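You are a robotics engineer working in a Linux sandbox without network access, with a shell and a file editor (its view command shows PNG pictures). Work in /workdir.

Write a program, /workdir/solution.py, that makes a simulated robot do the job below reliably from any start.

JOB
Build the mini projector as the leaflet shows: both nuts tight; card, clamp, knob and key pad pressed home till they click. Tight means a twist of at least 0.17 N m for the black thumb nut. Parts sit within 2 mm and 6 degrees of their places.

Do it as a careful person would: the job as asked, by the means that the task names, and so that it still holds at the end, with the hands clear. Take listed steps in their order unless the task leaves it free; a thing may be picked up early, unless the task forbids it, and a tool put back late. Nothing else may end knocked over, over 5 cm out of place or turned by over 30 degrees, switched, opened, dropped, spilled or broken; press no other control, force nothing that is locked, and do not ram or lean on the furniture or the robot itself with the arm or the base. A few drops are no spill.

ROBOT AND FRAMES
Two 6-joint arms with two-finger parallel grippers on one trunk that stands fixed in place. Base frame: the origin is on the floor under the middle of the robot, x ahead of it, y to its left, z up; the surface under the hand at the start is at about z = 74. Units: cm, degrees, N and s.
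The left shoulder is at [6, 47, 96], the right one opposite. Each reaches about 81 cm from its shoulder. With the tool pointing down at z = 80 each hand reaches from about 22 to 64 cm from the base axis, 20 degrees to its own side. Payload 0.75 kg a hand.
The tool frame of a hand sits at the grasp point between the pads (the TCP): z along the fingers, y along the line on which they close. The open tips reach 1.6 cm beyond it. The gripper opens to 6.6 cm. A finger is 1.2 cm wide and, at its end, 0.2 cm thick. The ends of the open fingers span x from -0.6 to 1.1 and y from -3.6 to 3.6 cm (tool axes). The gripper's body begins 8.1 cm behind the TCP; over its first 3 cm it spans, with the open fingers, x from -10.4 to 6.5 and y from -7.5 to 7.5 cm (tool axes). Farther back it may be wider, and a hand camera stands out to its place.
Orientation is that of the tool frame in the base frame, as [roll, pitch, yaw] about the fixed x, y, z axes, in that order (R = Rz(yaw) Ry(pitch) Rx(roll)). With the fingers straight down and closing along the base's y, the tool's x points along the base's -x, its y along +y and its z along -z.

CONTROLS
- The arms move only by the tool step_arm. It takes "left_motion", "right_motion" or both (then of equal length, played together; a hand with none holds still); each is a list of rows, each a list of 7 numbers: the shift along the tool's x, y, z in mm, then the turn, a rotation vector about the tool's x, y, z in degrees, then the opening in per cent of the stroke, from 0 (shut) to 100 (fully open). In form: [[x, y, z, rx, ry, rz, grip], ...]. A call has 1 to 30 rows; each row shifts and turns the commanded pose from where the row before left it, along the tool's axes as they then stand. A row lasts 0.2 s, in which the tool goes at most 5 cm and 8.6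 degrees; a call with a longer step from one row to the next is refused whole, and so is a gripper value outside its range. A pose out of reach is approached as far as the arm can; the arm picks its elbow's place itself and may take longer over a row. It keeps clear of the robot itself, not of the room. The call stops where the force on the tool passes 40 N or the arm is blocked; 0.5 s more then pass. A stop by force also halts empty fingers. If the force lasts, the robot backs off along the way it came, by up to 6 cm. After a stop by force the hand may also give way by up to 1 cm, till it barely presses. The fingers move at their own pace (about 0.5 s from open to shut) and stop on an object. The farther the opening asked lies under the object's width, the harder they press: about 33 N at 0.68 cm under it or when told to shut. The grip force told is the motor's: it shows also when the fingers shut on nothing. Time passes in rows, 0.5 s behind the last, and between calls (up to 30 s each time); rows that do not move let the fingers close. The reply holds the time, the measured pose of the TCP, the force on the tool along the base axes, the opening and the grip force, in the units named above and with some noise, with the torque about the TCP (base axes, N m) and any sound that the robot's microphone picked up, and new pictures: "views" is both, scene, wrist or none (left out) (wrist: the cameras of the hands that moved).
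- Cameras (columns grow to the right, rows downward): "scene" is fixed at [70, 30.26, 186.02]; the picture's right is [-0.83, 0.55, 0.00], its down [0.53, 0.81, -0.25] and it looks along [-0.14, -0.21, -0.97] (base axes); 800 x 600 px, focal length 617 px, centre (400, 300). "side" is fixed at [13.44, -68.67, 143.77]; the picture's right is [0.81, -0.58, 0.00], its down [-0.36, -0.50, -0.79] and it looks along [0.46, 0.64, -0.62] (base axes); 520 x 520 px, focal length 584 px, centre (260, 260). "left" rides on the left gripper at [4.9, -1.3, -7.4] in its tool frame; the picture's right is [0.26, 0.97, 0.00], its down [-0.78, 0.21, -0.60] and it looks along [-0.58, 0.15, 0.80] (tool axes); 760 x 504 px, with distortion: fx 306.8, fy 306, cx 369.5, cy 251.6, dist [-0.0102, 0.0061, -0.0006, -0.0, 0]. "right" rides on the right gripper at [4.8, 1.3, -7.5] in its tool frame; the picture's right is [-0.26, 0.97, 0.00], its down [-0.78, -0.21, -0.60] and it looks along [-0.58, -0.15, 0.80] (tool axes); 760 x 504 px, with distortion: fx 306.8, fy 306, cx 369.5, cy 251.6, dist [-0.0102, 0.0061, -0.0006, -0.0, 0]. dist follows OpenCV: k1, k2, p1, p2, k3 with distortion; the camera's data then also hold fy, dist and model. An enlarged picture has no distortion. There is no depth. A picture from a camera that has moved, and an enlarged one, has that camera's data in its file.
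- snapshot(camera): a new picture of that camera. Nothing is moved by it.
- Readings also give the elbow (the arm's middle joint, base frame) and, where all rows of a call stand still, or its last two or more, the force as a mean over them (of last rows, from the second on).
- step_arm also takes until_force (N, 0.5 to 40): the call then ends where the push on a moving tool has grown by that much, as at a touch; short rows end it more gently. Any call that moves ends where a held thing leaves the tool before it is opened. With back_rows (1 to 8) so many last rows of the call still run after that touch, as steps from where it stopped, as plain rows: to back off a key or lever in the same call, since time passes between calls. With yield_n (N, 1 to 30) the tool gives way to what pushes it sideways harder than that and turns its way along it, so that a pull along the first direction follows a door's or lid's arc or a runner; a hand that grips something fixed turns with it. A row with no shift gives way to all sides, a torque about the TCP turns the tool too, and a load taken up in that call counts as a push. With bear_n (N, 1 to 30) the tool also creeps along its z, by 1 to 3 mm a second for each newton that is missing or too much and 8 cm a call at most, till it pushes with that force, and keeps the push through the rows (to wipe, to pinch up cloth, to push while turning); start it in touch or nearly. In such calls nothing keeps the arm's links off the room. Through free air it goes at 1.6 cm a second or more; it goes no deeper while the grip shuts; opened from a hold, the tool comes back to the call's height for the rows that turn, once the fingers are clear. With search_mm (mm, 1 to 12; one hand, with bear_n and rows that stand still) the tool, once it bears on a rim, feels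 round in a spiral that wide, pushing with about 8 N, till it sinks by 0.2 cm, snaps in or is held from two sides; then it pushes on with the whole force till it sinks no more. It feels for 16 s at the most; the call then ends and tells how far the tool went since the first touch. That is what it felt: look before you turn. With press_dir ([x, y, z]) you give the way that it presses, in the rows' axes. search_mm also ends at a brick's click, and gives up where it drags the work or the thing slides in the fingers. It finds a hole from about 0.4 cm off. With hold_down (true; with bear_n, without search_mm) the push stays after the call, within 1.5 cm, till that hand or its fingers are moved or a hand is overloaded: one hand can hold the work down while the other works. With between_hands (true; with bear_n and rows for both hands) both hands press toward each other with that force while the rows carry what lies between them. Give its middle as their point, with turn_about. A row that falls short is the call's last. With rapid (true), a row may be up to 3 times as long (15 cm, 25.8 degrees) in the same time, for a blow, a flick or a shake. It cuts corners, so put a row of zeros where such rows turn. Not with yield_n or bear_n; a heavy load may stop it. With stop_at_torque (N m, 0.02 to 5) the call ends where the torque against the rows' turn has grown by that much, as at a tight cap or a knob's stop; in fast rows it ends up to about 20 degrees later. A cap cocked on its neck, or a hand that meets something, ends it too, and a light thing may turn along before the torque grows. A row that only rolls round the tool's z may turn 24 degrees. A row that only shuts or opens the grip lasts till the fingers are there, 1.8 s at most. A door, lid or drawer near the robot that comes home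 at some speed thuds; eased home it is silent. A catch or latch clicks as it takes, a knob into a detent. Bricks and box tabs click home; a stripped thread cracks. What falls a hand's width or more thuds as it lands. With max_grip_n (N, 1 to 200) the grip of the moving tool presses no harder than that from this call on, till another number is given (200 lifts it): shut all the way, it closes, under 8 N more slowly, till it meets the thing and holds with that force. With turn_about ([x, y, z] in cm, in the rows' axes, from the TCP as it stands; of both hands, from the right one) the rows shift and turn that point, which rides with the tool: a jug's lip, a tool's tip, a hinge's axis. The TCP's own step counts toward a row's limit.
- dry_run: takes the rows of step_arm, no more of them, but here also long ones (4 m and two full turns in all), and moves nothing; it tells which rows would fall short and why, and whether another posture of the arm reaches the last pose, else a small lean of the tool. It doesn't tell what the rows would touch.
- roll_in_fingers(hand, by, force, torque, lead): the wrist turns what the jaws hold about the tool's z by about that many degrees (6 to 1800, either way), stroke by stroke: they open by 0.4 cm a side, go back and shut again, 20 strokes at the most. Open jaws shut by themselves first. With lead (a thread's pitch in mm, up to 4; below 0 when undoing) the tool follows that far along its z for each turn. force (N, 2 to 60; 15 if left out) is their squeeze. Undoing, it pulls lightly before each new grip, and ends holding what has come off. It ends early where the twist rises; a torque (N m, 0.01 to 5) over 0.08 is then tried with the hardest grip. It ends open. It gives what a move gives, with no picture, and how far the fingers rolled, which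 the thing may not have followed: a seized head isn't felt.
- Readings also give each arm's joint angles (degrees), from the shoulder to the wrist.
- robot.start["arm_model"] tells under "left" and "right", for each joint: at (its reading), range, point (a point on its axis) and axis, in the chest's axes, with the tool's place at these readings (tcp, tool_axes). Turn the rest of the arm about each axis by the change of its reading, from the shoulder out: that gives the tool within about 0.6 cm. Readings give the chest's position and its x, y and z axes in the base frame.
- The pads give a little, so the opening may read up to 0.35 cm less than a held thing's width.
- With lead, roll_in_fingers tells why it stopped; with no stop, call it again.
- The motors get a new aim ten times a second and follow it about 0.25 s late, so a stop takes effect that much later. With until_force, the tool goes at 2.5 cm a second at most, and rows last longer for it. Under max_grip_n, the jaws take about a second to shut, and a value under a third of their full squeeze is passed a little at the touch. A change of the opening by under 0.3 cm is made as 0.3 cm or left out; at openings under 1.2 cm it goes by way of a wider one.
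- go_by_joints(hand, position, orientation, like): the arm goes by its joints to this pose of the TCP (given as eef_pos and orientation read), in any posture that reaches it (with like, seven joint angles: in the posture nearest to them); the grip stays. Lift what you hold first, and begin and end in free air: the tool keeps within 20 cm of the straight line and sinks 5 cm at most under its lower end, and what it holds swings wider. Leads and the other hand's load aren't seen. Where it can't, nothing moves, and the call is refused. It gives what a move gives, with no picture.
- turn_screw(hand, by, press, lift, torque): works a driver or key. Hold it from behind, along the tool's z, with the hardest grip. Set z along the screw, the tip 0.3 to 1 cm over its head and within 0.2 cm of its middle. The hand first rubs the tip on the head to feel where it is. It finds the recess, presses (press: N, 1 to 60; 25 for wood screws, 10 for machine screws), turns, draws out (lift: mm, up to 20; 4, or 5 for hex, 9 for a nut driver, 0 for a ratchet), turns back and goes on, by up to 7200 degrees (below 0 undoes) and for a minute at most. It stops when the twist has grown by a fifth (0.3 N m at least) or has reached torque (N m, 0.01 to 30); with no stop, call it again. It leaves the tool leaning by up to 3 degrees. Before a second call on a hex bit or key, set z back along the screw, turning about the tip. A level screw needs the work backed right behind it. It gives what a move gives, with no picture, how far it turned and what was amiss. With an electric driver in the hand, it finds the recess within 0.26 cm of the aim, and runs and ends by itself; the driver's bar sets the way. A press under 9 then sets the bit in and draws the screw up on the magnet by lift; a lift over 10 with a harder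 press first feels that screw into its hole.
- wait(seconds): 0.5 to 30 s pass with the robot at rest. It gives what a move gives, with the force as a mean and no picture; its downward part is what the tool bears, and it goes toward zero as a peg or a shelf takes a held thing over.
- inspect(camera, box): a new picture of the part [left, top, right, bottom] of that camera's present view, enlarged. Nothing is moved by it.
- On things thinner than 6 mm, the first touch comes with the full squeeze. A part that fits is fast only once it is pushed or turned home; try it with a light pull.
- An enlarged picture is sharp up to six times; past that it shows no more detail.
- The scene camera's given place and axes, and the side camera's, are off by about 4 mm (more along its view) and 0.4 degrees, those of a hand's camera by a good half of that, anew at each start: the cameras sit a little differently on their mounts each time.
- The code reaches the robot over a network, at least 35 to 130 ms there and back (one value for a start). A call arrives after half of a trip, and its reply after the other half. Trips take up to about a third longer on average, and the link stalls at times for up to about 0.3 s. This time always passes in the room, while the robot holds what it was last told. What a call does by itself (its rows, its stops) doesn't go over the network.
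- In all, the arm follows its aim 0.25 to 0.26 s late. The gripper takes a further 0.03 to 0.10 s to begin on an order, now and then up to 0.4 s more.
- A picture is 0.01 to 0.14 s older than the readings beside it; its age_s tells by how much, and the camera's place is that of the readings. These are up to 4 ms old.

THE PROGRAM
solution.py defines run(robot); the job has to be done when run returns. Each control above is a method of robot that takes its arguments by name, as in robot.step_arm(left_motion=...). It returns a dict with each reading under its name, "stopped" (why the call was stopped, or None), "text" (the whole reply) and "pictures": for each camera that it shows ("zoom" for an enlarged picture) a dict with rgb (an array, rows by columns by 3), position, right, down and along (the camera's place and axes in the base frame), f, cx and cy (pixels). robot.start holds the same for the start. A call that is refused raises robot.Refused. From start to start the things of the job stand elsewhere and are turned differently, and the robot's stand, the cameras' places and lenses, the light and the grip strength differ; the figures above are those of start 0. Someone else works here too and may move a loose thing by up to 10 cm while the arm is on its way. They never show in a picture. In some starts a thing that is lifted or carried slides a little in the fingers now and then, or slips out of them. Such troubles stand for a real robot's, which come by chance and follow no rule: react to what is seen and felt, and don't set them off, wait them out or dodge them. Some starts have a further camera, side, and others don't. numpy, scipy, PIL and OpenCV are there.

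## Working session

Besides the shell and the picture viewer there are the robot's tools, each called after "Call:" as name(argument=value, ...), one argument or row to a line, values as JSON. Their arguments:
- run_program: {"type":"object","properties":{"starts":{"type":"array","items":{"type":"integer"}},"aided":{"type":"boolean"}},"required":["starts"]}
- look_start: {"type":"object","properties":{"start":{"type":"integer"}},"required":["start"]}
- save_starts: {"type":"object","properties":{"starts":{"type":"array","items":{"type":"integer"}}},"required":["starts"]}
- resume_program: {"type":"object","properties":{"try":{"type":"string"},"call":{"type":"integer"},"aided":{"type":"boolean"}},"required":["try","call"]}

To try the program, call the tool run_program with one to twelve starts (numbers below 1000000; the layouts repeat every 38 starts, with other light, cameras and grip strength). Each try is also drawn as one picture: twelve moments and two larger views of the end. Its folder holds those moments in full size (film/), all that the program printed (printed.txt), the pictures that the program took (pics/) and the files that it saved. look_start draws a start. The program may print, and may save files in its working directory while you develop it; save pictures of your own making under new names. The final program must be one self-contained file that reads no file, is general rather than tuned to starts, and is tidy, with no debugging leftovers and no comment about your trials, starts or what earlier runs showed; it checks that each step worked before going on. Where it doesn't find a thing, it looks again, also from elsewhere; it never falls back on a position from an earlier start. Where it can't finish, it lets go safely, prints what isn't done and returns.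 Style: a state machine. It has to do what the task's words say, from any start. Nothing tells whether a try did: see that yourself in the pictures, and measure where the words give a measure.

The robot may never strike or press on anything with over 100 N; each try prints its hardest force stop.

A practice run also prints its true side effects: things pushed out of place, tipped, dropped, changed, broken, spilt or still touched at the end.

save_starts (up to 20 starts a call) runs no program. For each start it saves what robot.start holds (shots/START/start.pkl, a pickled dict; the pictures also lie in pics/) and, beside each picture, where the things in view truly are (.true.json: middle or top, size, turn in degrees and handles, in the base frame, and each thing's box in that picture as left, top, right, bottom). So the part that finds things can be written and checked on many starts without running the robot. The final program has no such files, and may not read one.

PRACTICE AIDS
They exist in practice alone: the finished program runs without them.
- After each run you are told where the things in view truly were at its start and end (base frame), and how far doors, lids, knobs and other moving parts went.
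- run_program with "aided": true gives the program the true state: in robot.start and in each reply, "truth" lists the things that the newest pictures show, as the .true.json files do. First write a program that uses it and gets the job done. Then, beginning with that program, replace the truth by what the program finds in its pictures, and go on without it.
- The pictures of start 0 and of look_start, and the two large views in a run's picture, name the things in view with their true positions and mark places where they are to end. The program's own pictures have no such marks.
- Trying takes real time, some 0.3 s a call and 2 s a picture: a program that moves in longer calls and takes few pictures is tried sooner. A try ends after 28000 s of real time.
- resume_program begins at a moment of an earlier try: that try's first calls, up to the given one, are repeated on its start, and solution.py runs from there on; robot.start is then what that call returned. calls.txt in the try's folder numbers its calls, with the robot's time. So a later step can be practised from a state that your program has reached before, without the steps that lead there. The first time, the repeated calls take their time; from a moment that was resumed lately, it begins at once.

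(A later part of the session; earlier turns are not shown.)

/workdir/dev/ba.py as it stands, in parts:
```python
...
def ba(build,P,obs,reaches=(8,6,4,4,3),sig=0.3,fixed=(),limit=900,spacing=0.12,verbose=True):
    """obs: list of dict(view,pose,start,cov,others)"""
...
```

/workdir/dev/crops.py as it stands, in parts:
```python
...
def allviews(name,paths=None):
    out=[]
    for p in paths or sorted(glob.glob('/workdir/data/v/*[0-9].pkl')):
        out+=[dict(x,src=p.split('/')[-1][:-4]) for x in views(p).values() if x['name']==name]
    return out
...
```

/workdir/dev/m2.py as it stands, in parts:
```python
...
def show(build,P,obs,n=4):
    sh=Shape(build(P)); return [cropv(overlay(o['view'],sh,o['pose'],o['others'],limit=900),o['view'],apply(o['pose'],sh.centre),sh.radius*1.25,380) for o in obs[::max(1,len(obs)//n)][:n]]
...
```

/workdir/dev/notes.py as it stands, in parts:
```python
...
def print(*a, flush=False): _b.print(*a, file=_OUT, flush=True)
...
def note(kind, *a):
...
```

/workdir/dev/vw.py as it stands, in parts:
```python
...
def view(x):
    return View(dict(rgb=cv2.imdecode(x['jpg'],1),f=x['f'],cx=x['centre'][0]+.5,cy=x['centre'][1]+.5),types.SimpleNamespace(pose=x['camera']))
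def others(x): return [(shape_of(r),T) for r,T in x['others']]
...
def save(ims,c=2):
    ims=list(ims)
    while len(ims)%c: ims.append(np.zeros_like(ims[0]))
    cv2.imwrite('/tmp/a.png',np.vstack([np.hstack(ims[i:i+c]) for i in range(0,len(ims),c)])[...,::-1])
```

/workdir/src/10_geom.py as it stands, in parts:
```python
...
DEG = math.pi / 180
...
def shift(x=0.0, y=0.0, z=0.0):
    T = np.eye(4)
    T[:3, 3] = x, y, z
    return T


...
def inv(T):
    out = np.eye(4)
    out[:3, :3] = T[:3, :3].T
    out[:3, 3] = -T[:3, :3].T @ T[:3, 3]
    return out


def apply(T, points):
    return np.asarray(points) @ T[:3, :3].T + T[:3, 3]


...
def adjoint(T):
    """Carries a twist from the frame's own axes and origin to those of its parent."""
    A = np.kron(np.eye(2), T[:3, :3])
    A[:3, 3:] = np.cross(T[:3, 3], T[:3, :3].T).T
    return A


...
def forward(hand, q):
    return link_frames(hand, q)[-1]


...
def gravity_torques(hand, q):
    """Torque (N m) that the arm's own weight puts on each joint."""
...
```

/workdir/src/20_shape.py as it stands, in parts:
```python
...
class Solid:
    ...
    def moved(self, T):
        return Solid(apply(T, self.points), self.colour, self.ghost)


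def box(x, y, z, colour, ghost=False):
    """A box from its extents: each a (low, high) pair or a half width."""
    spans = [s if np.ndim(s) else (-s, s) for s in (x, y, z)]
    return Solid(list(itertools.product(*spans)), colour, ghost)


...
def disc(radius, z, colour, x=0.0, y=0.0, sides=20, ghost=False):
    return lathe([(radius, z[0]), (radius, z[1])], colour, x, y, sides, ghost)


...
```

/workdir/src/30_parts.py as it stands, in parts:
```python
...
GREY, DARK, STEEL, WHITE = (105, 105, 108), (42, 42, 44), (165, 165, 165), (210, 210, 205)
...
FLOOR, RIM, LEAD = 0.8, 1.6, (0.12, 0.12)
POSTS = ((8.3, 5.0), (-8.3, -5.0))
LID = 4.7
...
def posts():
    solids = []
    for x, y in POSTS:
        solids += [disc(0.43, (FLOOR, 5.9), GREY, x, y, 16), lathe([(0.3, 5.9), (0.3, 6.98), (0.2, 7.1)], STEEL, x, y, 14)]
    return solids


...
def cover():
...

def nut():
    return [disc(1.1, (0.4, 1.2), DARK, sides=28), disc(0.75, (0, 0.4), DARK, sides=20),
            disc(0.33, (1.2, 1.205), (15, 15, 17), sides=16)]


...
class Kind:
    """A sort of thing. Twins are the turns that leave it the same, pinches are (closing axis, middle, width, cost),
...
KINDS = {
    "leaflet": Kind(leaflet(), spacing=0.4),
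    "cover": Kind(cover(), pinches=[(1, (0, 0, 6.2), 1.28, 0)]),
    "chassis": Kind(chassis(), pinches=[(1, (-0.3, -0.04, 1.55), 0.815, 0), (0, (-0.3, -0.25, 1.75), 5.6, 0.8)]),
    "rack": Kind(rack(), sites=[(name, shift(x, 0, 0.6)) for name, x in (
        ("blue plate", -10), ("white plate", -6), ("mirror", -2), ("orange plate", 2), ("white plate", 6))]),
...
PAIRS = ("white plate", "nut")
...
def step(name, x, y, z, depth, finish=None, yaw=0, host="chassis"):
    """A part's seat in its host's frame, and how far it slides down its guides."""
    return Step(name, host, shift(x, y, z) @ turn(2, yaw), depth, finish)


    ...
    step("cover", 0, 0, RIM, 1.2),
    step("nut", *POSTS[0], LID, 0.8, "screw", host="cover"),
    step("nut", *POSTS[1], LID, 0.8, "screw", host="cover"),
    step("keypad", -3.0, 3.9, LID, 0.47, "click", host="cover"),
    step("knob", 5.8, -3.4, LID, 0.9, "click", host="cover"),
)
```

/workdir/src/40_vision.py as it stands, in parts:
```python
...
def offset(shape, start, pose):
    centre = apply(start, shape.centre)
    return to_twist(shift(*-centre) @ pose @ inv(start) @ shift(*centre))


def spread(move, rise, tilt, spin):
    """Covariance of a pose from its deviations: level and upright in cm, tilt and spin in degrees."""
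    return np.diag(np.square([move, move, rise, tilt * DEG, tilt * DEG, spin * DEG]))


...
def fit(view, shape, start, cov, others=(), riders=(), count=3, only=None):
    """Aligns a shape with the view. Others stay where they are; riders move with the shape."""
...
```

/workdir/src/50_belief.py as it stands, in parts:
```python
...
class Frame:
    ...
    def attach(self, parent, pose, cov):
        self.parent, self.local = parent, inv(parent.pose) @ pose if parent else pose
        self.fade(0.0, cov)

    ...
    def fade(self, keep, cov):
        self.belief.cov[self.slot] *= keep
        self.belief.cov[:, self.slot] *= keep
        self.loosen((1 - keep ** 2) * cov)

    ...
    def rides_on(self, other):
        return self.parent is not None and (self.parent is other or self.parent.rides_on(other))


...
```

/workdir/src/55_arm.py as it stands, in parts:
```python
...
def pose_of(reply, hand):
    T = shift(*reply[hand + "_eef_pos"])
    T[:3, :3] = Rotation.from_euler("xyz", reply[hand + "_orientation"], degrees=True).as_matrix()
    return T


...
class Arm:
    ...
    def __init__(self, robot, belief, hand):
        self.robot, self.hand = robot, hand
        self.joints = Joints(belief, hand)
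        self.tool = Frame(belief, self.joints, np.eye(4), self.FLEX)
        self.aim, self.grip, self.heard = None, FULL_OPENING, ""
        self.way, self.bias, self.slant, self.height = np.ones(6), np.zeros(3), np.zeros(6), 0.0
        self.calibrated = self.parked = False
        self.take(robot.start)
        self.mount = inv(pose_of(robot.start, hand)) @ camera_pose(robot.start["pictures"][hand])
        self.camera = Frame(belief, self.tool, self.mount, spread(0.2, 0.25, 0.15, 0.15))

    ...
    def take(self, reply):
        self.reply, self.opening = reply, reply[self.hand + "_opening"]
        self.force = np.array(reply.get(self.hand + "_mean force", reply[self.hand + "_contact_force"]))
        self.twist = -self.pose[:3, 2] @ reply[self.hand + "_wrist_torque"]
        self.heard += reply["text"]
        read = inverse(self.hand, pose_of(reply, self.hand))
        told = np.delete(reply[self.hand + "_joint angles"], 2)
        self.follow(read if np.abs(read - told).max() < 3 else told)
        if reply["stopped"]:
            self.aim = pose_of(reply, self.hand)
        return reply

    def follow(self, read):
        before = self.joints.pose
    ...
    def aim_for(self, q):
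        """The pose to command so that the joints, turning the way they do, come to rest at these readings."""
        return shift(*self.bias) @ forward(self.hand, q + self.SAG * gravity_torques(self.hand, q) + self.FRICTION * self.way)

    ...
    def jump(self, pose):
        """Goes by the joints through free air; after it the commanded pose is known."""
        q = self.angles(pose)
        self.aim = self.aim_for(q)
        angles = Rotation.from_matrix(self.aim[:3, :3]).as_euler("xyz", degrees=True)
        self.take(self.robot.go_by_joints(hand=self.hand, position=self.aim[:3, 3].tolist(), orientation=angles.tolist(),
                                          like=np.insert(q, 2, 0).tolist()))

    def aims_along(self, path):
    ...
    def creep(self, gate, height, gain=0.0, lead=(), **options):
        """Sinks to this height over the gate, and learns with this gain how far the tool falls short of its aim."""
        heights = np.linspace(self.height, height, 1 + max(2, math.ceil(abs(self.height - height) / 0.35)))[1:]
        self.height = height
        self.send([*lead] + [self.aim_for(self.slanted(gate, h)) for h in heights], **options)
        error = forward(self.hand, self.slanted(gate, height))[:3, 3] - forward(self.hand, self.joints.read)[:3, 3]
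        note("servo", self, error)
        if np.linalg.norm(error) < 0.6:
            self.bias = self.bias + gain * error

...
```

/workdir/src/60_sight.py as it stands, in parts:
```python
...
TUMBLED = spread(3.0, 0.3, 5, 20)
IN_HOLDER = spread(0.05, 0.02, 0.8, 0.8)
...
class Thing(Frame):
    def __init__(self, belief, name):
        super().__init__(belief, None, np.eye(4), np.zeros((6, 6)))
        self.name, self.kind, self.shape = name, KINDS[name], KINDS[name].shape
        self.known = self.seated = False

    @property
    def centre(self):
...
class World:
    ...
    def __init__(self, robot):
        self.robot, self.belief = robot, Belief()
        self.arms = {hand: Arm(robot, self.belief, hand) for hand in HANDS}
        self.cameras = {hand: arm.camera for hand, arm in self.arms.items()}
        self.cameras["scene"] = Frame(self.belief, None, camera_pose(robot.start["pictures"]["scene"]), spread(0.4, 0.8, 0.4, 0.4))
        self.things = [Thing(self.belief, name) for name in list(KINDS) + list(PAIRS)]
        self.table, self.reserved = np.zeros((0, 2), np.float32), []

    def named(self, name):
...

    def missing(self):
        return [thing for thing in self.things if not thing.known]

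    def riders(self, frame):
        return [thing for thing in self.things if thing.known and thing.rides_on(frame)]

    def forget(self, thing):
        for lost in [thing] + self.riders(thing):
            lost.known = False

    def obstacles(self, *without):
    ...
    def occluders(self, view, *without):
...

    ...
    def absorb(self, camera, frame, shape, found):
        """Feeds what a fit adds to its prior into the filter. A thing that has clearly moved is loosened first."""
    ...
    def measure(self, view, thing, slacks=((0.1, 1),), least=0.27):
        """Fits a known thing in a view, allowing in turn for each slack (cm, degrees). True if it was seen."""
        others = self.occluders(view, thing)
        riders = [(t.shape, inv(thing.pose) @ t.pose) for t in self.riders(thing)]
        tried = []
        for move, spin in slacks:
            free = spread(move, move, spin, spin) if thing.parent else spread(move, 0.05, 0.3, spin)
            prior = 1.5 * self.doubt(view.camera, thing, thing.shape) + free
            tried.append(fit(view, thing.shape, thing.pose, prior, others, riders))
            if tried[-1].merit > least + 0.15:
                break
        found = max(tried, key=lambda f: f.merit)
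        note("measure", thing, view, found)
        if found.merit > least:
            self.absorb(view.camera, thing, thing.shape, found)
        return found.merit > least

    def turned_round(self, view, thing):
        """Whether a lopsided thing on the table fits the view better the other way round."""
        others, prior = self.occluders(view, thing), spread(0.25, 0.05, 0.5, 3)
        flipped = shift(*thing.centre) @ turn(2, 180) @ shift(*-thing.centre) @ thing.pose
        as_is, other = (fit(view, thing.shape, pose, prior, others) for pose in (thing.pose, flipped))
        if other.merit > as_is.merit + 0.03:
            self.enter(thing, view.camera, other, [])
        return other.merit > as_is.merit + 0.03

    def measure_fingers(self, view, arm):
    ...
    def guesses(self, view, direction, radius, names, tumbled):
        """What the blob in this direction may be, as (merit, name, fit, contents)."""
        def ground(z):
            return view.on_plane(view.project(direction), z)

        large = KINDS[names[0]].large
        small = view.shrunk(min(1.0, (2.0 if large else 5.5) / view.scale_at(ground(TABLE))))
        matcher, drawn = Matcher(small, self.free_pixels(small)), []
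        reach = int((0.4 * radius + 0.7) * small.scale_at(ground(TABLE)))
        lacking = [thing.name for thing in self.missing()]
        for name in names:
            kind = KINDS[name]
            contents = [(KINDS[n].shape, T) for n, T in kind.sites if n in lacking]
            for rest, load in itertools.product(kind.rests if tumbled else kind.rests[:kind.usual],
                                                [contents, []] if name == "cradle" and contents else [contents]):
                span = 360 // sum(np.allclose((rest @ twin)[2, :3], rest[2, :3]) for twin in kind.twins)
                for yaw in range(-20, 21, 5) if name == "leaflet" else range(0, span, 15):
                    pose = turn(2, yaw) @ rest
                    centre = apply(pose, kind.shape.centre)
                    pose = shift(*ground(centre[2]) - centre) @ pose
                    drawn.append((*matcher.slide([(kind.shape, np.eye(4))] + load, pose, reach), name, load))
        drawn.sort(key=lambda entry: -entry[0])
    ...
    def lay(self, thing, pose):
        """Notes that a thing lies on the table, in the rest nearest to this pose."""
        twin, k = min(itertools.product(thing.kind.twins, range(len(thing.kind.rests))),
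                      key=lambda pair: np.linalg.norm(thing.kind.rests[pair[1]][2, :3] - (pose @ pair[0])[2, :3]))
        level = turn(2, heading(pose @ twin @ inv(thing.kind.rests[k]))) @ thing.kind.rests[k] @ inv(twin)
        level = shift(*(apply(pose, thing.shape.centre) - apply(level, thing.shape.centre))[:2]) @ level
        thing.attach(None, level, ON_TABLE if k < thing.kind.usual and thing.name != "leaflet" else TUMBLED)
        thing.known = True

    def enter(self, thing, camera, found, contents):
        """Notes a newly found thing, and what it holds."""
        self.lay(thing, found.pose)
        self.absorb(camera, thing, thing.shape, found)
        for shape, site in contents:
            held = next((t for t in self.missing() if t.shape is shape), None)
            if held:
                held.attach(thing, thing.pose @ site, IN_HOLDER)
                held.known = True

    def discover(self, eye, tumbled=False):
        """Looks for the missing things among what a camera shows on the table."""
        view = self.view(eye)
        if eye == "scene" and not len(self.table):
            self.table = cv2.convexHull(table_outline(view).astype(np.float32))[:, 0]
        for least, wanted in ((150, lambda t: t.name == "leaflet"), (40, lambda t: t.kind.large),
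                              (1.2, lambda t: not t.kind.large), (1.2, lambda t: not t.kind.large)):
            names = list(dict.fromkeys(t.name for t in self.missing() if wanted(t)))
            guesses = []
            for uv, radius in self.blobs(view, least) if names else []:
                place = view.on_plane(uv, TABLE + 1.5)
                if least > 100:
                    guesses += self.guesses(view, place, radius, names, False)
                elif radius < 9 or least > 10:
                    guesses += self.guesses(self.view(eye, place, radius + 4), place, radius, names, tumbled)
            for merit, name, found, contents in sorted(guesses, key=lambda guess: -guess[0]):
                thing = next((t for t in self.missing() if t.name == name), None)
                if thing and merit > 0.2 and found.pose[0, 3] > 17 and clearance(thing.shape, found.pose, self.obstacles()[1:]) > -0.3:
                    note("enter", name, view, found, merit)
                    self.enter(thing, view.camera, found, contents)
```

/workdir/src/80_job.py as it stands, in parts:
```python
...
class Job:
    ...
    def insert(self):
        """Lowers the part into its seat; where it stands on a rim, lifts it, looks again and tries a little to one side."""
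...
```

```bash
cd /workdir; ls runs | tail -20; cut -c1-220 runs/022_start5/log.txt | sed -n 1,140p
```

```text
013_start3
014_start1
014_start21
014_start26
014_start3
014_start31
014_start7
015_start3
016_start0
016_start12
016_start3
016_start7
017_start3
018_start5
019_start5
020_start0
021_start5
021_start8
022_start5
022_start8
SURVEY t=0 cpu=0 c0
   enter leaflet 0.52 [66.7 10.2] -5
   enter cover 0.62 [55.8 -31.1] 87
   enter chassis 0.59 [45.8 10.6] 85
   enter rack 0.58 [49.2 34.3] -90
   enter cradle 0.65 [36.8 -11.4] 90
   enter stand 0.65 [24.3 24.6] 59
   enter board 0.63 [57.9 21.0] 76
   enter funnel 0.61 [53.7 52.7] 70
   enter clamp 0.58 [57.1 -14.0] 67
   enter fan 0.56 [55.4 -7.5] 137
   enter nut 0.54 [40.2 -30.7] -1
   enter speaker 0.53 [40.9 50.3] 68
   enter keypad 0.52 [30.9 -40.7] 6
   enter lamp 0.50 [40.7 28.2] 104
   enter nut 0.50 [59.0 -0.9] 2
   enter knob 0.48 [25.1 -12.7] 16
   enter lens 0.38 [30.6 6.2] -100
CHOOSE t=6 cpu=11 c20
   bench 42.4 -> 6.5
   plan cover right w1.3 lean45->(46,10)45
CALIBRATE t=6 cpu=12 c20
   fingers 0.69 [0.30 0.08 -0.02]
   see #1 cover 0.66 d=[-9.8 12.5 -2.6] [1.2 -0.1 2.2] err [-1 6 -2]
   fingers 0.72 [0.01 0.00 -0.01]
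   see #2 cover 0.68 d=[-0.9 -1.1 -0.2] [-0.2 0.0 0.1] err [0 -10 0]
   fingers 0.74 [0.00 0.01 -0.00]
   see #3 cover 0.69 d=[0.4 -1.5 -0.6] [0.1 -0.3 0.1] err [1 -10 -0]
CHOOSE t=33 cpu=12 c26
   plan cover right w1.3 lean45->(45,10)45
APPROACH t=33 cpu=12 c26
   see #4 cover 0.66 d=[0.2 -0.2 -0.7] [-0.2 -0.4 -0.1] err [-1 -8 -0]
GRASP t=42 cpu=12 c29
   servo [-1.2 -0.8 0.0]
   see #5 cover 0.61 d=[0.2 0.1 -0.3] [-0.1 -0.4 -0.0] err [-2 -7 0]
   servo [0.0 -0.2 -0.9] [2.2 0.2 0.2]
   grip 1.34 of 1.28 f=30.9
LIFT t=48 cpu=13 c34
   see #6 cover 0.62 d=[-0.0 -0.1 -0.1] [-0.0 -0.4 -0.0] err [-2 -6 -1]
CARRY t=51 cpu=13 c36
   see #7 cover 0.61 d=[0.0 -0.0 0.0] [-0.0 -0.0 -0.1] err [2 -5 -1]
   see #8 chassis 0.62 d=[-3.3 1.0 1.3] [0.2 -0.1 -0.4] err [2 -8 2]
INSERT t=58 cpu=13 c39
   servo [0.4 -0.3 2.1]
   see #9 cover 0.64 d=[0.0 0.0 0.0] [-0.0 -0.0 -0.0] err [4 -8 -1]
   servo [-0.6 1.4 -1.5] [-0.9 1.2 -0.5] [-1.8 2.0 0.5] [-1.9 1.9 0.6] [-2.9 0.7 -5.4]
   DOWN h 1.25 of 1.20 xy[-3.6 0.2] F[0 -1 2] RIM
   servo [3.7 -2.0 4.3]
   see #10 cover 0.63 d=[0.1 -0.0 0.0] [-0.1 -0.2 -0.1] err [4 -7 -0]
   servo [2.8 -1.8 3.0] [0.3 -0.7 -0.9] [0.5 -1.5 -3.9]
   DOWN h 1.10 of 1.20 xy[0.4 -2.0] F[-0 0 0] RIM
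   servo [0.0 -0.9 -0.6]
   see #11 cover 0.61 d=[0.2 0.1 0.0] [0.1 -0.3 -0.5] err [4 -7 -1]
   servo [2.0 0.7 0.8] [1.4 1.8 1.8] [1.0 -0.6 -1.9]
   DOWN h 0.89 of 1.20 xy[1.1 0.8] F[-1 0 -0] 
   servo [0.9 -0.6 -1.5]
RELEASE t=78 cpu=13 c57
VERIFY t=81 cpu=13 c59
   see #12 chassis 0.00 d=[0.0 -0.0 0.0] [0.0 0.0 0.0] err [5 -7 1]
   see #13 cover 0.65 d=[-0.3 -0.0 0.1] [0.1 -0.3 -0.6] err [4 -8 -0]
   VERIFY cover [-1.2 -1.0 -0.9] [-0.1 -0.0 -0.3]
CHOOSE t=81 cpu=14 c60
   plan nut right w2.2 lean0->(28,-4)0 + left w2.2 lean0->(41,19)0
APPROACH t=81 cpu=14 c60
   see #14 nut 0.41 d=[0.6 0.4 -3.2] [0.3 0.1 0.1] err [-188 -299 -3]
GRASP t=86 cpu=14 c62
   servo [-1.9 -1.4 -1.3]
   see #15 nut 0.00 d=[0.0 0.2 -0.0] [-0.0 -0.0 0.0] err [-189 -299 -0]
grasp: the nut has moved
RECOVER t=90 cpu=14 c65
CHOOSE t=91 cpu=14 c66
   plan nut right w2.2 lean0->(28,-4)0 + left w2.2 lean0->(41,19)0
APPROACH t=91 cpu=15 c66
   see #16 nut 0.00 d=[0.3 0.6 0.0] [0.0 0.0 -0.1] err [-188 -298 0]
approach: the nut is not where it was
RECOVER t=97 cpu=15 c73
CHOOSE t=99 cpu=15 c74
SURVEY t=99 cpu=15 c74
   enter nut 0.53 [39.9 -36.4] 17
CHOOSE t=108 cpu=15 c78
   plan nut right w2.2 lean0->(28,-4)0 + left w2.2 lean0->(41,19)0
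APPROACH t=108 cpu=16 c78
   see #17 nut 0.40 d=[0.3 1.1 -3.0] [0.2 -0.1 -4.8] err [-178 -356 -3]
GRASP t=114 cpu=16 c80
   servo [-0.4 -0.7 -1.3]
   see #18 nut 0.44 d=[1.5 0.5 -1.4] [0.2 0.2 -0.6] err [-177 -356 -1]
   servo [-1.2 0.3 -0.6] [0.1 -0.3 -2.2] [0.1 -0.3 -0.7]
   grip 2.07 of 2.20 f=32.8
LIFT t=121 cpu=16 c86
CARRY t=124 cpu=16 c87
   see #19 nut 0.56 d=[1.3 0.2 -1.9] [-1.1 2.1 0.3] err [-297 -37 89]
SET_DOWN t=127 cpu=16 c89
   servo [0.0 -0.7 -0.3] [0.2 -1.3 -0.8] [-0.2 -2.7 -2.4]
RELEASE t=132 cpu=16 c92
CHOOSE t=136 cpu=16 c94
   plan nut left w2.2 lean0->(41,19)0
CALIBRATE t=145 cpu=17 c96
   fingers 0.58 [0.06 0.10 -0.05]
   see #20 chassis 0.00 d=[0.0 0.0 0.0] [0.0 0.0 0.0] err [6 -7 1]
   see #21 cover 0.59 d=[-12.3 -0.3 0.3] [-2.5 1.4 2.0] err [-6 -7 1]
   fingers 0.73 [0.01 0.00 -0.02]
   see #22 chassis 0.23 d=[-2.5 0.1 0.3] [0.1 0.1 -0.4] err [-3 -2 1]
   see #23 cover 0.64 d=[-1.1 0.3 0.6] [-0.6 0.4 0.2] err [-2 -2 1]
   fingers 0.59 [-0.00 -0.00 0.01]
   see #24 chassis 0.23 d=[-3.0 -2.1 0.3] [0.1 -0.3 -1.8] err [-4 -4 1]
   see #25 cover 0.68 d=[-0.3 -0.7 -1.2] [-0.3 0.1 0.1] err [-1 -3 -1]
   see #26 rack 0.50 d=[-0.1 -1.6 1.3] [-0.0 0.0 -1.1] 
CHOOSE t=161 cpu=18 c103
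   plan nut left w2.2 lean0->(40,20)0
APPROACH t=161 cpu=18 c103
   see #27 nut 0.34 d=[-6.0 5.4 -1.6] [-0.6 0.0 -0.8] err [-301 -30 -2]
GRASP t=167 cpu=18 c105
   servo [1.3 -2.3 1.1]
   see #28 nut 0.43 d=[0.4 -0.8 -2.2] [0.3 -0.1 1.2] err [-300 -31 -2]
   servo [-1.2 -0.7 -1.8] [0.4 -0.5 1.5]
   grip 2.07 of 2.20 f=32.6
LIFT t=173 cpu=18 c110
CARRY t=176 cpu=18 c111
   see #29 nut 0.45 d=[1.4 -1.6 -3.4] [3.9 -1.0 -0.3] err [-170 194 109]
   see #30 chassis 0.33 d=[0.0 1.1 1.4] [-1.0 -0.3 -0.0] err [-1 -1 2]
   see #31 cover 0.67 d=[0.5 0.3 -0.5] [-0.2 0.3 0.1] err [-1 -1 0]
INSERT t=178 cpu=19 c113
   servo [-0.4 3.5 0.1]
   see #32 nut 0.43 d=[0.7 -0.7 -1.7] [0.9 -2.1 0.1] err [-175 192 81]
   see #33 chassis 0.28 d=[0.1 0.5 0.3] [-0.2 -0.1 0.1] err [-1 -1 1]
   see #34 cover 0.58 d=[0.7 0.2 -0.4] [-0.2 0.5 -0.2] err [-1 -1 0]
   servo [-0.6 1.2 -0.7] [-0.0 -0.2 -0.1] [-0.4 0.2 -1.4]
   DOWN h 0.44 of 0.80 xy[-0.5 0.2] F[1 -1 1] 
SCREW t=184 cpu=19 c118
   stroke 120.27 twist 0.04 z 82.69 q6 -150 open 2.02 f 30.8 F[4 -5 -1] 
   servo [-0.3 -2.4 -0.3]
   stroke 298.41 twist 0.03 z 81.90 q6 -149 open 2.07 f 9.9 F[3 -2 -0] 
   servo [0.6 -1.9 0.9]
   stroke 297.58 twist 0.09 z 81.82 q6 -149 open 2.10 f 10.0 F[3 -3 1] 
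   servo [1.4 -4.1 3.0]
   stroke 297.28 twist 0.10 z 81.82 q6 -149 open 2.13 f 10.7 F[0 -1 5] 
   servo [-0.6 -1.3 -0.0]
   stroke 297.70 twist 0.10 z 81.81 q6 -149 open 1.93 f 9.5 F[4 -2 1] 
   TEXT c139 stopped in row 13 (left hand): the held thing left the tool; the commanded pose is now the measured one
   servo [1.0 -2.3 2.3]
```

```bash
cd /workdir; cat dev/m2.py dev/ba.py dev/crops.py dev/lib.py dev/vw.py; ls runs/022_start5 | grep -v '^o[0-9]' | head -20
```

```text
from ba import *
from crops import *
def gather(name,least=0.35,paths=None,dz=0):
    obs=[]
    for x in allviews(name,paths):
        if x['merit']>least: obs.append(dict(view=view(x),pose=x['fit'],start=x['fit'],cov=spread(.2,.2,3,3),others=others(x)+[(s_,x['fit']@R) for s_,R in riders(x)],x=x))
    return obs
def show(build,P,obs,n=4):
    sh=Shape(build(P)); return [cropv(overlay(o['view'],sh,o['pose'],o['others'],limit=900),o['view'],apply(o['pose'],sh.centre),sh.radius*1.25,380) for o in obs[::max(1,len(obs)//n)][:n]]
if __name__=='__main__':
    ims=[]
    def lens_(P):
        black, glass = (52, 52, 54), (85, 80, 150); g=lambda k:P[k]
        rings=((1.5,(g('f1'),g('end')),black),(g('rr')+.015,(g('r0')+.01,g('r1')-.01),(175,140,50)),(g('rr'),(g('r0'),g('r1')),black),(g('fr'),(-3.1,g('f1')),black),(g('g1'),(g('end'),g('end')+.01),glass),(g('g0'),(-3.11,-3.1),glass))
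        return [disc(r, span, colour, sides=32).moved(shift(z=1.75) @ turn(0, -90)) for r, span, colour in rings]
    obs=gather('lens',.3); P=ba(lens_,dict(f1=-1.8,end=3.1,rr=1.755,r0=.38,r1=.83,fr=1.75,g1=1.2,g0=1.25),obs,reaches=(16,12,8,6,4,3),fixed=("g0",)); ims+=show(lens_,P,obs)
    def card_(P):
        g=lambda k:P[k]
        return [box(1.1,g('t'),(0,g('h')),(175,42,42)),box(g('cx'),g('ct'),(g('c0'),g('c1')),(140,135,140)),box(g('gx'),g('t')+.005,(0.02,g('g1')),(140,105,40))]
    obs=gather('card'); P=ba(card_,dict(t=.3,h=2.6,cx=.7,ct=.34,c0=1.,c1=2.1,gx=.92,g1=.4),obs,fixed=("ct",),reaches=(12,8,6,4,3)); ims+=show(card_,P,obs)
    def sp_(P):
        g=lambda k:P[k]
        return [box(1.1,g('y'),(0,g('h')),DARK),disc(g('r'),(g('h'),g('h')+g('d')),(195,195,190),sides=24)]
    obs=gather('speaker'); P=ba(sp_,dict(y=1.5,h=2.11,r=.97,d=.09),obs,sig=.1,reaches=(12,8,6,4,3)); ims+=show(sp_,P,obs)
    save(ims,4)
from dbg import *
def ba(build,P,obs,reaches=(8,6,4,4,3),sig=0.3,fixed=(),limit=900,spacing=0.12,verbose=True):
    """obs: list of dict(view,pose,start,cov,others)"""
    keys=[k for k in P if k not in fixed]; P0=dict(P); P=dict(P)
    for reach in reaches:
        sh=Shape(build(P),spacing)
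        dV=np.stack([(np.vstack([s.points for s in build({**P,k:P[k]+1e-4})])-sh.vertices)/1e-4 for k in keys],-1)
        D=[]
        for o in obs:
            e=Outline(o['view'],sh,o['pose'],o.get('others',[]),limit)
            if len(e.uv)<8: continue
            pl,su=edge_matches(e,reach)
            rows=np.einsum('ni,nia->na',e.normal,e.motion)
            L=sh.links[e.index]; a=sh.along[e.index][:,:,None]
            dS=dV[L[:,0]]*(1-a)+dV[L[:,1]]*a
            Jp=np.einsum('nc,nck->nk',rows[:,:3]@o['pose'][:3,:3],dS)
            D.append([o,e,pl,su,rows,Jp,np.zeros(6),offset(sh,o['start'],o['pose']),np.linalg.inv(o['cov'])])
        dp=np.zeros(len(keys)); cur=np.array([P[k]-P0[k] for k in keys])
        for width in np.geomspace(max(reach/2.5,1),max(reach/8,0.6),8):
            H=np.eye(len(keys))/sig**2; g=-(cur+dp)/sig**2; back=[]
            for d in D:
                o,e,pl,su,rows,Jp,dl,dr,pr=d
                s=np.maximum(width,0.6+0.006*e.scale)
                err=pl-(rows@dl+Jp@dp)[:,None]; odds=su*np.exp(-0.5*(err/s[:,None])**2); tot=odds.sum(1)
                w=e.weight*tot/(tot+0.15)/s**2*0.3; pull=(odds*err).sum(1)/(tot+1e-9)
                A=np.linalg.inv((rows.T*w)@rows+pr); B=(rows.T*w)@Jp; b=rows.T@(w*pull)-pr@(dr+dl)
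                H+=(Jp.T*w)@Jp-B.T@A@B; g+=Jp.T@(w*pull)-B.T@A@b; back.append((A,B,b)); o['q']=(e.weight*odds.max(1)).sum()/e.weight.sum()
            st=np.linalg.solve(H,g); dp+=st
            for d,(A,B,b) in zip(D,back): d[6]=d[6]+A@(b-B@st)
        for k,x in zip(keys,dp): P[k]+=x
        for d in D: d[0]['pose']=nudged(sh,d[0]['pose'],d[6])
    sd=np.sqrt(np.diag(np.linalg.inv(H)))
    if verbose:
        print('q',np.array([d[0]['q'] for d in D]).round(2))
        print(', '.join('%s=%.3f%s'%(k,P[k],'?' if s>0.02 else '') for k,s in zip(keys,sd)))
    return P
from vw import *
import sys,glob
def allviews(name,paths=None):
    out=[]
    for p in paths or sorted(glob.glob('/workdir/data/v/*[0-9].pkl')):
        out+=[dict(x,src=p.split('/')[-1][:-4]) for x in views(p).values() if x['name']==name]
    return out
if __name__=='__main__':
    ims=[]
    for name in sys.argv[2:]:
        X=allviews(name); sh=KINDS[name].shape
        print(name,[(x['src'][4:],x['n'],x['parent'][0],round(x['merit'],2)) for x in X])
        for x in X[:int(sys.argv[1])]:
            v=view(x); ims.append(cropv(gam(v.rgb,0.55),v,apply(x['fit'],sh.centre),sh.radius*1.05,380))
    save(ims,4)
import glob as _g
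for _f in sorted(_g.glob('/workdir/src/[0-9]*.py')):
    exec(compile(open(_f).read(),_f,'exec'),globals())
from dbg import *
def shape_of(r): return KINDS[r].shape if r in KINDS else jaws(r[1]) if isinstance(r,tuple) else globals()[r]
def views(run):
    out={}
    for x in pickle.load(open(('/workdir/runs/%s/views.pkl'%run) if '/' not in run else run,'rb')): out[x['n']]=x
    return out
def view(x):
    return View(dict(rgb=cv2.imdecode(x['jpg'],1),f=x['f'],cx=x['centre'][0]+.5,cy=x['centre'][1]+.5),types.SimpleNamespace(pose=x['camera']))
def others(x): return [(shape_of(r),T) for r,T in x['others']]
def riders(x): return [(shape_of(r),T) for r,T in x['riders']]
def save(ims,c=2):
    ims=list(ims)
    while len(ims)%c: ims.append(np.zeros_like(ims[0]))
    cv2.imwrite('/tmp/a.png',np.vstack([np.hstack(ims[i:i+c]) for i in range(0,len(ims),c)])[...,::-1])
calls.txt
film
film.png
log.pkl
log.txt
pics
printed.txt
s103.pkl
s146.pkl
s165.pkl
s181.pkl
s198.pkl
s20.pkl
s214.pkl
s230.pkl
s246.pkl
s26.pkl
s262.pkl
s278.pkl
s294.pkl
```

```bash
cd /workdir/dev; export OMP_NUM_THREADS=1 OPENBLAS_NUM_THREADS=1; python crops.py 12 nut | cut -c1-600
```

```text
nut [('0', 10, 'N', np.float64(0.43)), ('0', 11, 'F', np.float64(0.43)), ('0', 146, 'N', np.float64(0.29)), ('0', 147, 'F', np.float64(0.47)), ('0', 150, 'F', np.float64(0.48)), ('0', 154, 'T', np.float64(0.49)), ('0', 155, 'N', np.float64(0.31)), ('0', 156, 'F', np.float64(0.5)), ('0', 159, 'F', np.float64(0.47)), ('0', 163, 'T', np.float64(0.14)), ('12', 7, 'N', np.float64(0.35)), ('12', 8, 'F', np.float64(0.57)), ('5', 14, 'N', np.float64(0.41)), ('5', 15, 'N', np.float64(0.0)), ('5', 16, 'N', np.float64(0.0)), ('5', 17, 'N', np.float64(0.4)), ('5', 18, 'N', np.float64(0.44)), ('5', 19, 'F'
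```

View /tmp/a.png

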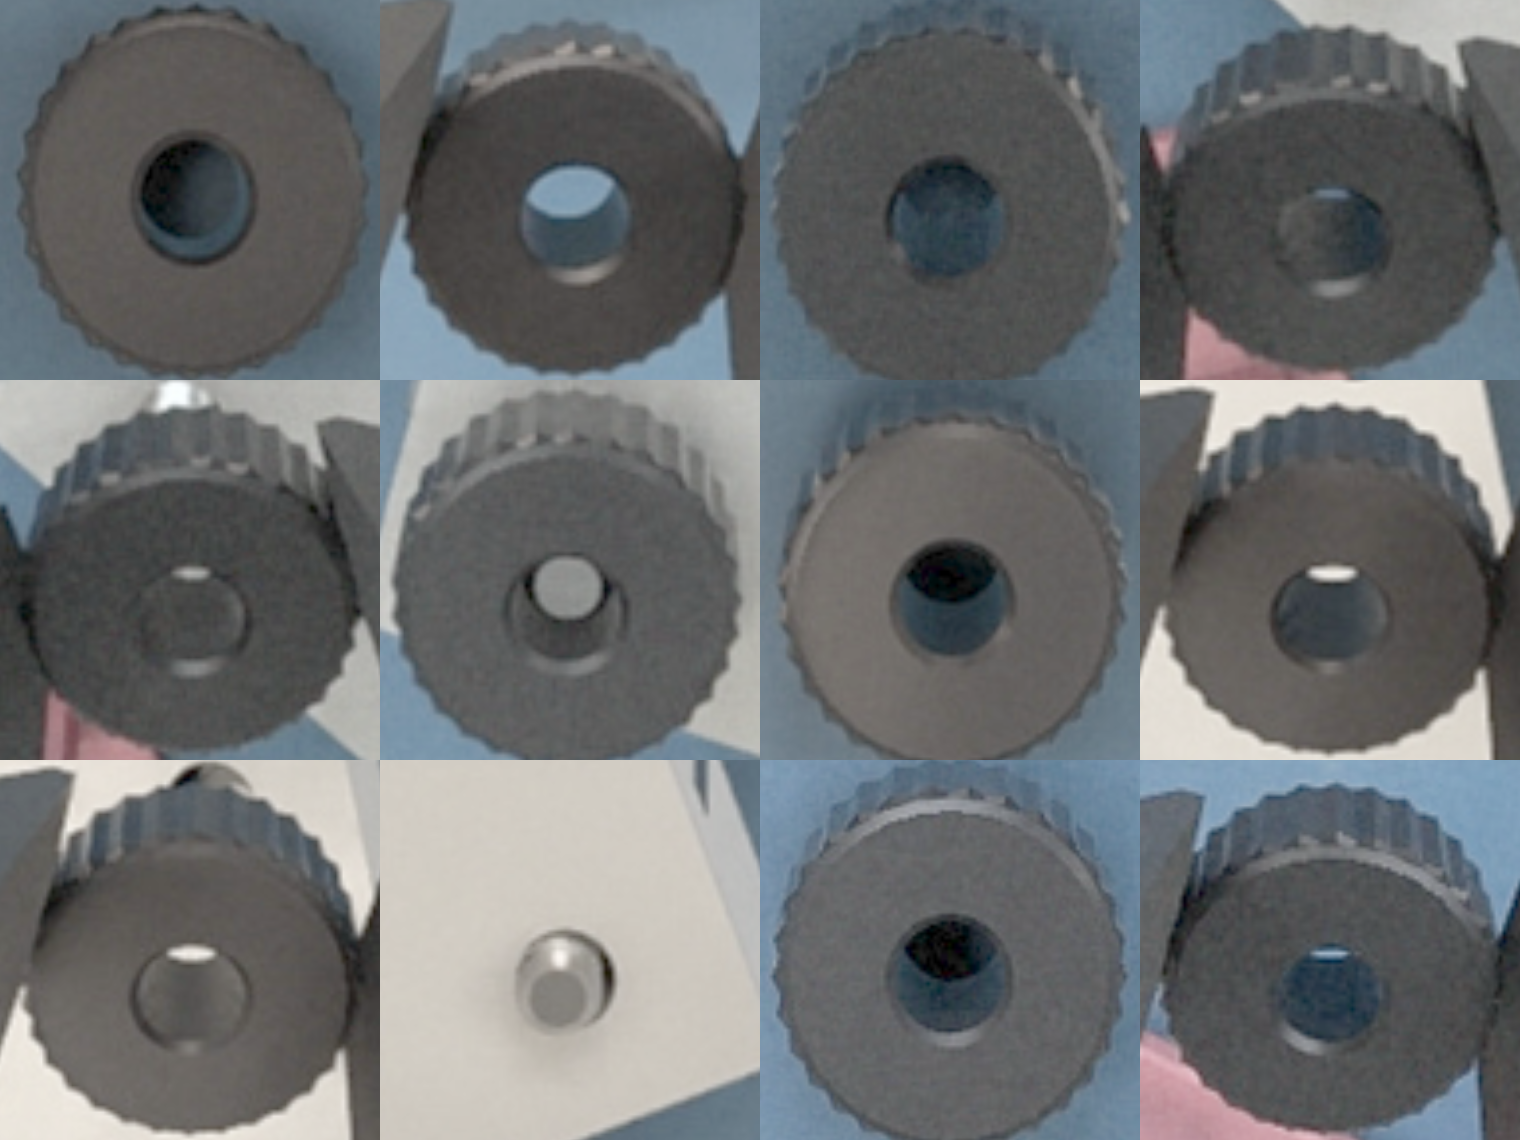

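```bash
cd /workdir/dev; export OMP_NUM_THREADS=1 OPENBLAS_NUM_THREADS=1; cat > m3.py <<'E'
from m2 import *
X=allviews('nut',glob.glob('/workdir/data/v/022_*.pkl'))
print([t for t in X[0]['truth'] if 'nut' in t['name']])
print(collections.Counter((x['src'],x['parent']) for x in X if x['merit']>.3))
obs=[]
for x in X:
    if x['merit']>.3 and x['parent']=='NoneType':
        obs.append(dict(view=view(x),pose=x['pose'],start=x['pose'],cov=spread(.2,.05,.3,.1),others=others(x),x=x))
def nut_(P):
    g=lambda k:P[k]
    return [disc(g('r'),(g('z0'),g('h')),(60,58,58),sides=28),disc(0.75,(0,g('z0')),DARK,sides=20),disc(g('hole'),(g('h'),g('h')+.005),(25,35,45),sides=16)]
print(len(obs))
P=ba(nut_,dict(r=1.08,z0=.4,h=1.2,hole=.33),obs[:30],reaches=(12,8,6,4,3))
save(show(nut_,P,obs,8),4)
E
python m3.py
```

```text
[{'name': 'black thumb nut', 'centre': [57.5, -0.2, 74.6], 'size': [2.2, 2.2, 1.2], 'yaw': 139.0, 'tilt': 0, 'foot_top_z': [74.0, 75.2]}]
Counter({('022_5', 'NoneType'): 107, ('022_5', 'Frame'): 103, ('022_5', 'Thing'): 1})
107
q [0.54 0.52 0.52 0.05 0.53 0.49 0.36 0.46 0.49 0.46 0.49 0.48 0.49 0.49 0.51 0.46 0.51 0.47 0.53 0.46 0.5  0.48 0.53 0.46 0.52 0.46 0.49 0.47 0.5  0.46]
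r=1.063, z0=0.375?, h=1.237?, hole=0.336
```

View /tmp/a.png

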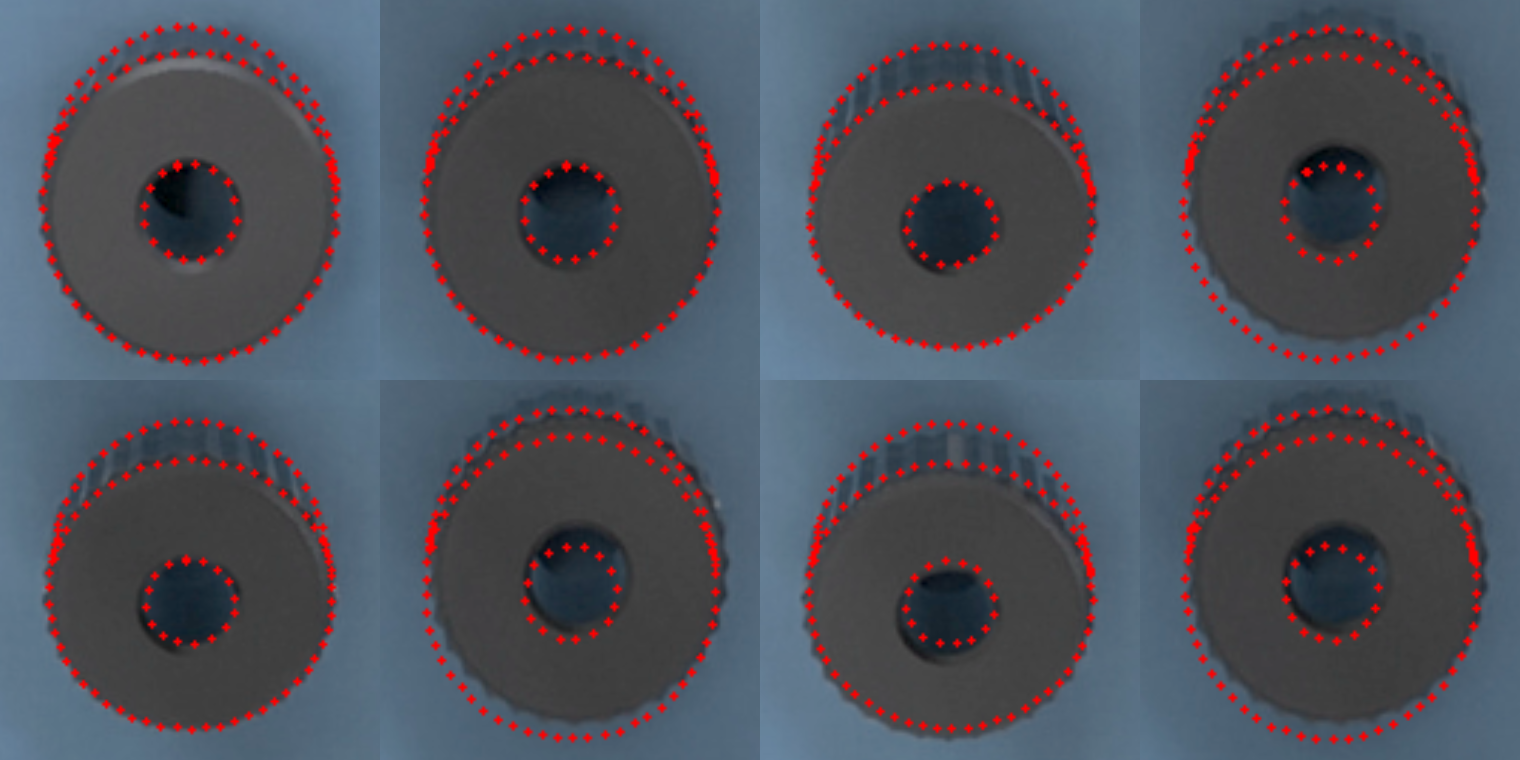

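```bash
cd /workdir; cp -r src data/src_022; python - <<'E'
import re
def sub(path, old, new, count=1):
    s=open(path).read()
    assert old in s, (path, old[:60])
    open(path,'w').write(s.replace(old,new,count))
P='src/30_parts.py'
sub(P,'''def nut():
    return [disc(1.1, (0.4, 1.2), DARK, sides=28), disc(0.75, (0, 0.4), DARK, sides=20),
            disc(0.33, (1.2, 1.205), (15, 15, 17), sides=16)]
''','''def projector():
    return [box(9.5, 6.2, (0, RIM), GREY)] + [solid.moved(shift(z=RIM)) for solid in cover()] + posts()[1::2]


def nut():
    return [disc(1.06, (0.4, 1.2), (58, 58, 60), sides=28), disc(0.75, (0, 0.4), DARK, sides=20),
            disc(0.34, (1.2, 1.205), (25, 33, 42), sides=16)]
''')
sub(P,'''    "rack": Kind(''','''    "projector": Kind(projector()),
    "rack": Kind(''')
sub(P,'''    step("nut", *POSTS[0], LID, 0.8, "screw", host="cover"),
    step("nut", *POSTS[1], LID, 0.8, "screw", host="cover"),
    step("keypad", -3.0, 3.9, LID, 0.47, "click", host="cover"),
    step("knob", 5.8, -3.4, LID, 0.9, "click", host="cover"),
''','''    step("nut", *POSTS[0], RIM + LID, 0.8, "screw", host="projector"),
    step("nut", *POSTS[1], RIM + LID, 0.8, "screw", host="projector"),
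    step("keypad", -3.0, 3.9, RIM + LID, 0.47, "click", host="projector"),
    step("knob", 5.8, -3.4, RIM + LID, 0.9, "click", host="projector"),
''')

P='src/55_arm.py'
sub(P,'''        self.calibrated = self.parked = False
''','''        self.calibrated = self.parked = False
        self.adrift = True
''')
sub(P,'''        if reply["stopped"]:
            self.aim = pose_of(reply, self.hand)
''','''        if reply["stopped"]:
            sag = self.SAG * gravity_torques(self.hand, self.joints.read)
            self.aim = forward(self.hand, self.joints.read + sag - np.clip(sag, -self.FRICTION, self.FRICTION))
            self.bias, self.adrift = np.zeros(3), True
''')
sub(P,'''        """Goes by the joints through free air; after it the commanded pose is known."""
        q = self.angles(pose)
        self.aim = self.aim_for(q)
        angles = Rotation.from_matrix(self.aim[:3, :3]).as_euler("xyz", degrees=True)
        self.take(self.robot.go_by_joints(hand=self.hand, position=self.aim[:3, 3].tolist(), orientation=angles.tolist(),
                                          like=np.insert(q, 2, 0).tolist()))
''','''        """Goes by the joints through free air. That makes the commanded pose known again, as it is not after a stop."""
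        q, self.bias = self.angles(pose), np.zeros(3)
        aim = self.aim_for(q)
        angles = Rotation.from_matrix(aim[:3, :3]).as_euler("xyz", degrees=True)
        reply = self.robot.go_by_joints(hand=self.hand, position=aim[:3, 3].tolist(), orientation=angles.tolist(),
                                        like=np.insert(q, 2, 0).tolist())
        self.aim, self.adrift = aim, False
        self.take(reply)
''')
sub(P,'''        if np.linalg.norm(error) < 0.6:
''','''        if np.linalg.norm(error) < (1.2 if lead else 0.6):
''')

P='src/60_sight.py'
sub(P,'''        self.known = self.seated = False

''','''        self.found = self.seated = False
        self.grip, self.fetched = None, 0

    @property
    def host(self):
        return self.parent if isinstance(self.parent, Thing) else None

    @property
    def held(self):
        return self.parent is not None and not self.host

    @property
    def known(self):
        return self.found and (not self.host or self.host.known)

''')
sub(P,'''        self.things = [Thing(self.belief, name) for name in list(KINDS) + list(PAIRS)]
        self.table, self.reserved = np.zeros((0, 2), np.float32), []
''','''        self.things = [Thing(self.belief, name) for name in list(KINDS) + list(PAIRS) if name != "projector"]
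        self.table, self.reserved = np.zeros((0, 2), np.float32), []
        for holder in self.things:
            for name, site in holder.kind.sites:
                thing = next(t for t in self.missing() if t.name == name)
                thing.attach(holder, site, IN_HOLDER)
                thing.found = True
''')
sub(P,'''        return [thing for thing in self.things if not thing.known]

    def riders(self, frame):
        return [thing for thing in self.things if thing.known and thing.rides_on(frame)]

    def forget(self, thing):
        for lost in [thing] + self.riders(thing):
            lost.known = False
''','''        return [thing for thing in self.things if not thing.found]

    def riders(self, frame):
        return [thing for thing in self.things if thing.found and thing.rides_on(frame)]

    def load(self, thing):
        """What rides on a thing, as (shape, pose in the thing's frame)."""
        return [(rider.shape, inv(thing.pose) @ rider.pose) for rider in self.riders(thing)]

    def forget(self, thing):
        thing.attach(None, thing.pose, TUMBLED)
        thing.found = thing.seated = False

    def close_up(self, chassis, cover):
        """Once the cover is on, the chassis and all that it holds count as one thing."""
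        projector = Thing(self.belief, "projector")
        self.lay(projector, cover.pose @ shift(z=-RIM))
        projector.fade(0.0, spread(0.2, 0.02, 0.1, 1))
        self.things = [t for t in self.things if t is not chassis and not t.rides_on(chassis)] + [projector]
        return projector
''')
sub(P,'''        others = self.occluders(view, thing)
        riders = [(t.shape, inv(thing.pose) @ t.pose) for t in self.riders(thing)]
        tried = []
''','''        others, riders, tried = self.occluders(view, thing), self.load(thing), []
''')
sub(P,'''            self.enter(thing, view.camera, other, [])
        return other.merit > as_is.merit + 0.03
''','''            self.enter(thing, view.camera, other)
        return other.merit > as_is.merit + 0.03

    def sits(self, view, thing, seat):
        """Whether a view shows a thing in its seat: True, False, or None where it does not tell."""
        others, riders = self.occluders(view, thing), self.load(thing)
        doubt = 1.5 * self.doubt(view.camera, thing.host, thing.host.shape)
        lever = adjoint(shift(*thing.host.centre - apply(seat, thing.shape.centre)))
        snug, loose = (fit(view, thing.shape, seat, lever @ doubt @ lever.T + free, others, riders)
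                       for free in (spread(0.04, 0.03, 0.8, 0.8), spread(0.3, 0.5, 8, 8)))
        error = offset(thing.shape, seat, loose.pose)
        note("verify", thing, view, snug, loose, error)
        if snug.merit > max(0.25, loose.merit - 0.07):
            return True
        if loose.merit > 0.3 and (np.linalg.norm(error[:3]) > 0.25 or np.linalg.norm(error[3:5]) > 6 * DEG):
            thing.attach(thing.host, loose.pose, spread(0.2, 0.2, 3, 3))
            return False
        return None
''')
sub(P,'''        lacking = [thing.name for thing in self.missing()]
        for name in names:
            kind = KINDS[name]
            contents = [(KINDS[n].shape, T) for n, T in kind.sites if n in lacking]
''','''        for name in names:
            kind, contents = KINDS[name], self.load(self.named(name))
''')
sub(P,'''        thing.known = True

    def enter(self, thing, camera, found, contents):
        """Notes a newly found thing, and what it holds."""
        self.lay(thing, found.pose)
        self.absorb(camera, thing, thing.shape, found)
        for shape, site in contents:
            held = next((t for t in self.missing() if t.shape is shape), None)
            if held:
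                held.attach(thing, thing.pose @ site, IN_HOLDER)
                held.known = True
''','''        thing.found = True

    def enter(self, thing, camera, found):
        self.lay(thing, found.pose)
        self.absorb(camera, thing, thing.shape, found)
''')
sub(P,'''                    self.enter(thing, view.camera, found, contents)''','''                    self.enter(thing, view.camera, found)
                    for absent in [] if contents else self.riders(thing):
                        self.forget(absent)''')
E
grep -n "known" src/*.py | cut -c1-170
```

```text
src/55_arm.py:121:        """Goes by the joints through free air. That makes the commanded pose known again, as it is not after a stop."""
src/60_sight.py:35:    def known(self):
src/60_sight.py:36:        return self.found and (not self.host or self.host.known)
src/60_sight.py:86:        return [(PLATFORM, np.eye(4))] + [(t.shape, t.pose) for t in self.things if t.known and t not in left_out]
src/60_sight.py:117:    # -- measuring known things
src/60_sight.py:138:        """Fits a known thing in a view, allowing in turn for each slack (cm, degrees). True if it was seen."""
src/60_sight.py:189:        """Where the view shows the table with nothing known before it."""
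src/70_plan.py:210:            fetch = np.array([np.linalg.norm(thing.centre[:2] - SHOULDER[hand][:2]) for hand in HANDS]) * thing.known
src/70_plan.py:219:        loose = [t for t in self.world.things if t.known and t.kind.pinches and not t.kind.large and not t.parent]
src/80_job.py:37:        return [thing for thing in self.world.things if thing.known and thing.parent is arm.tool]
src/80_job.py:115:        large = [t for t in self.world.things if t.known and t.name in ("chassis", "cover", "rack")]
```

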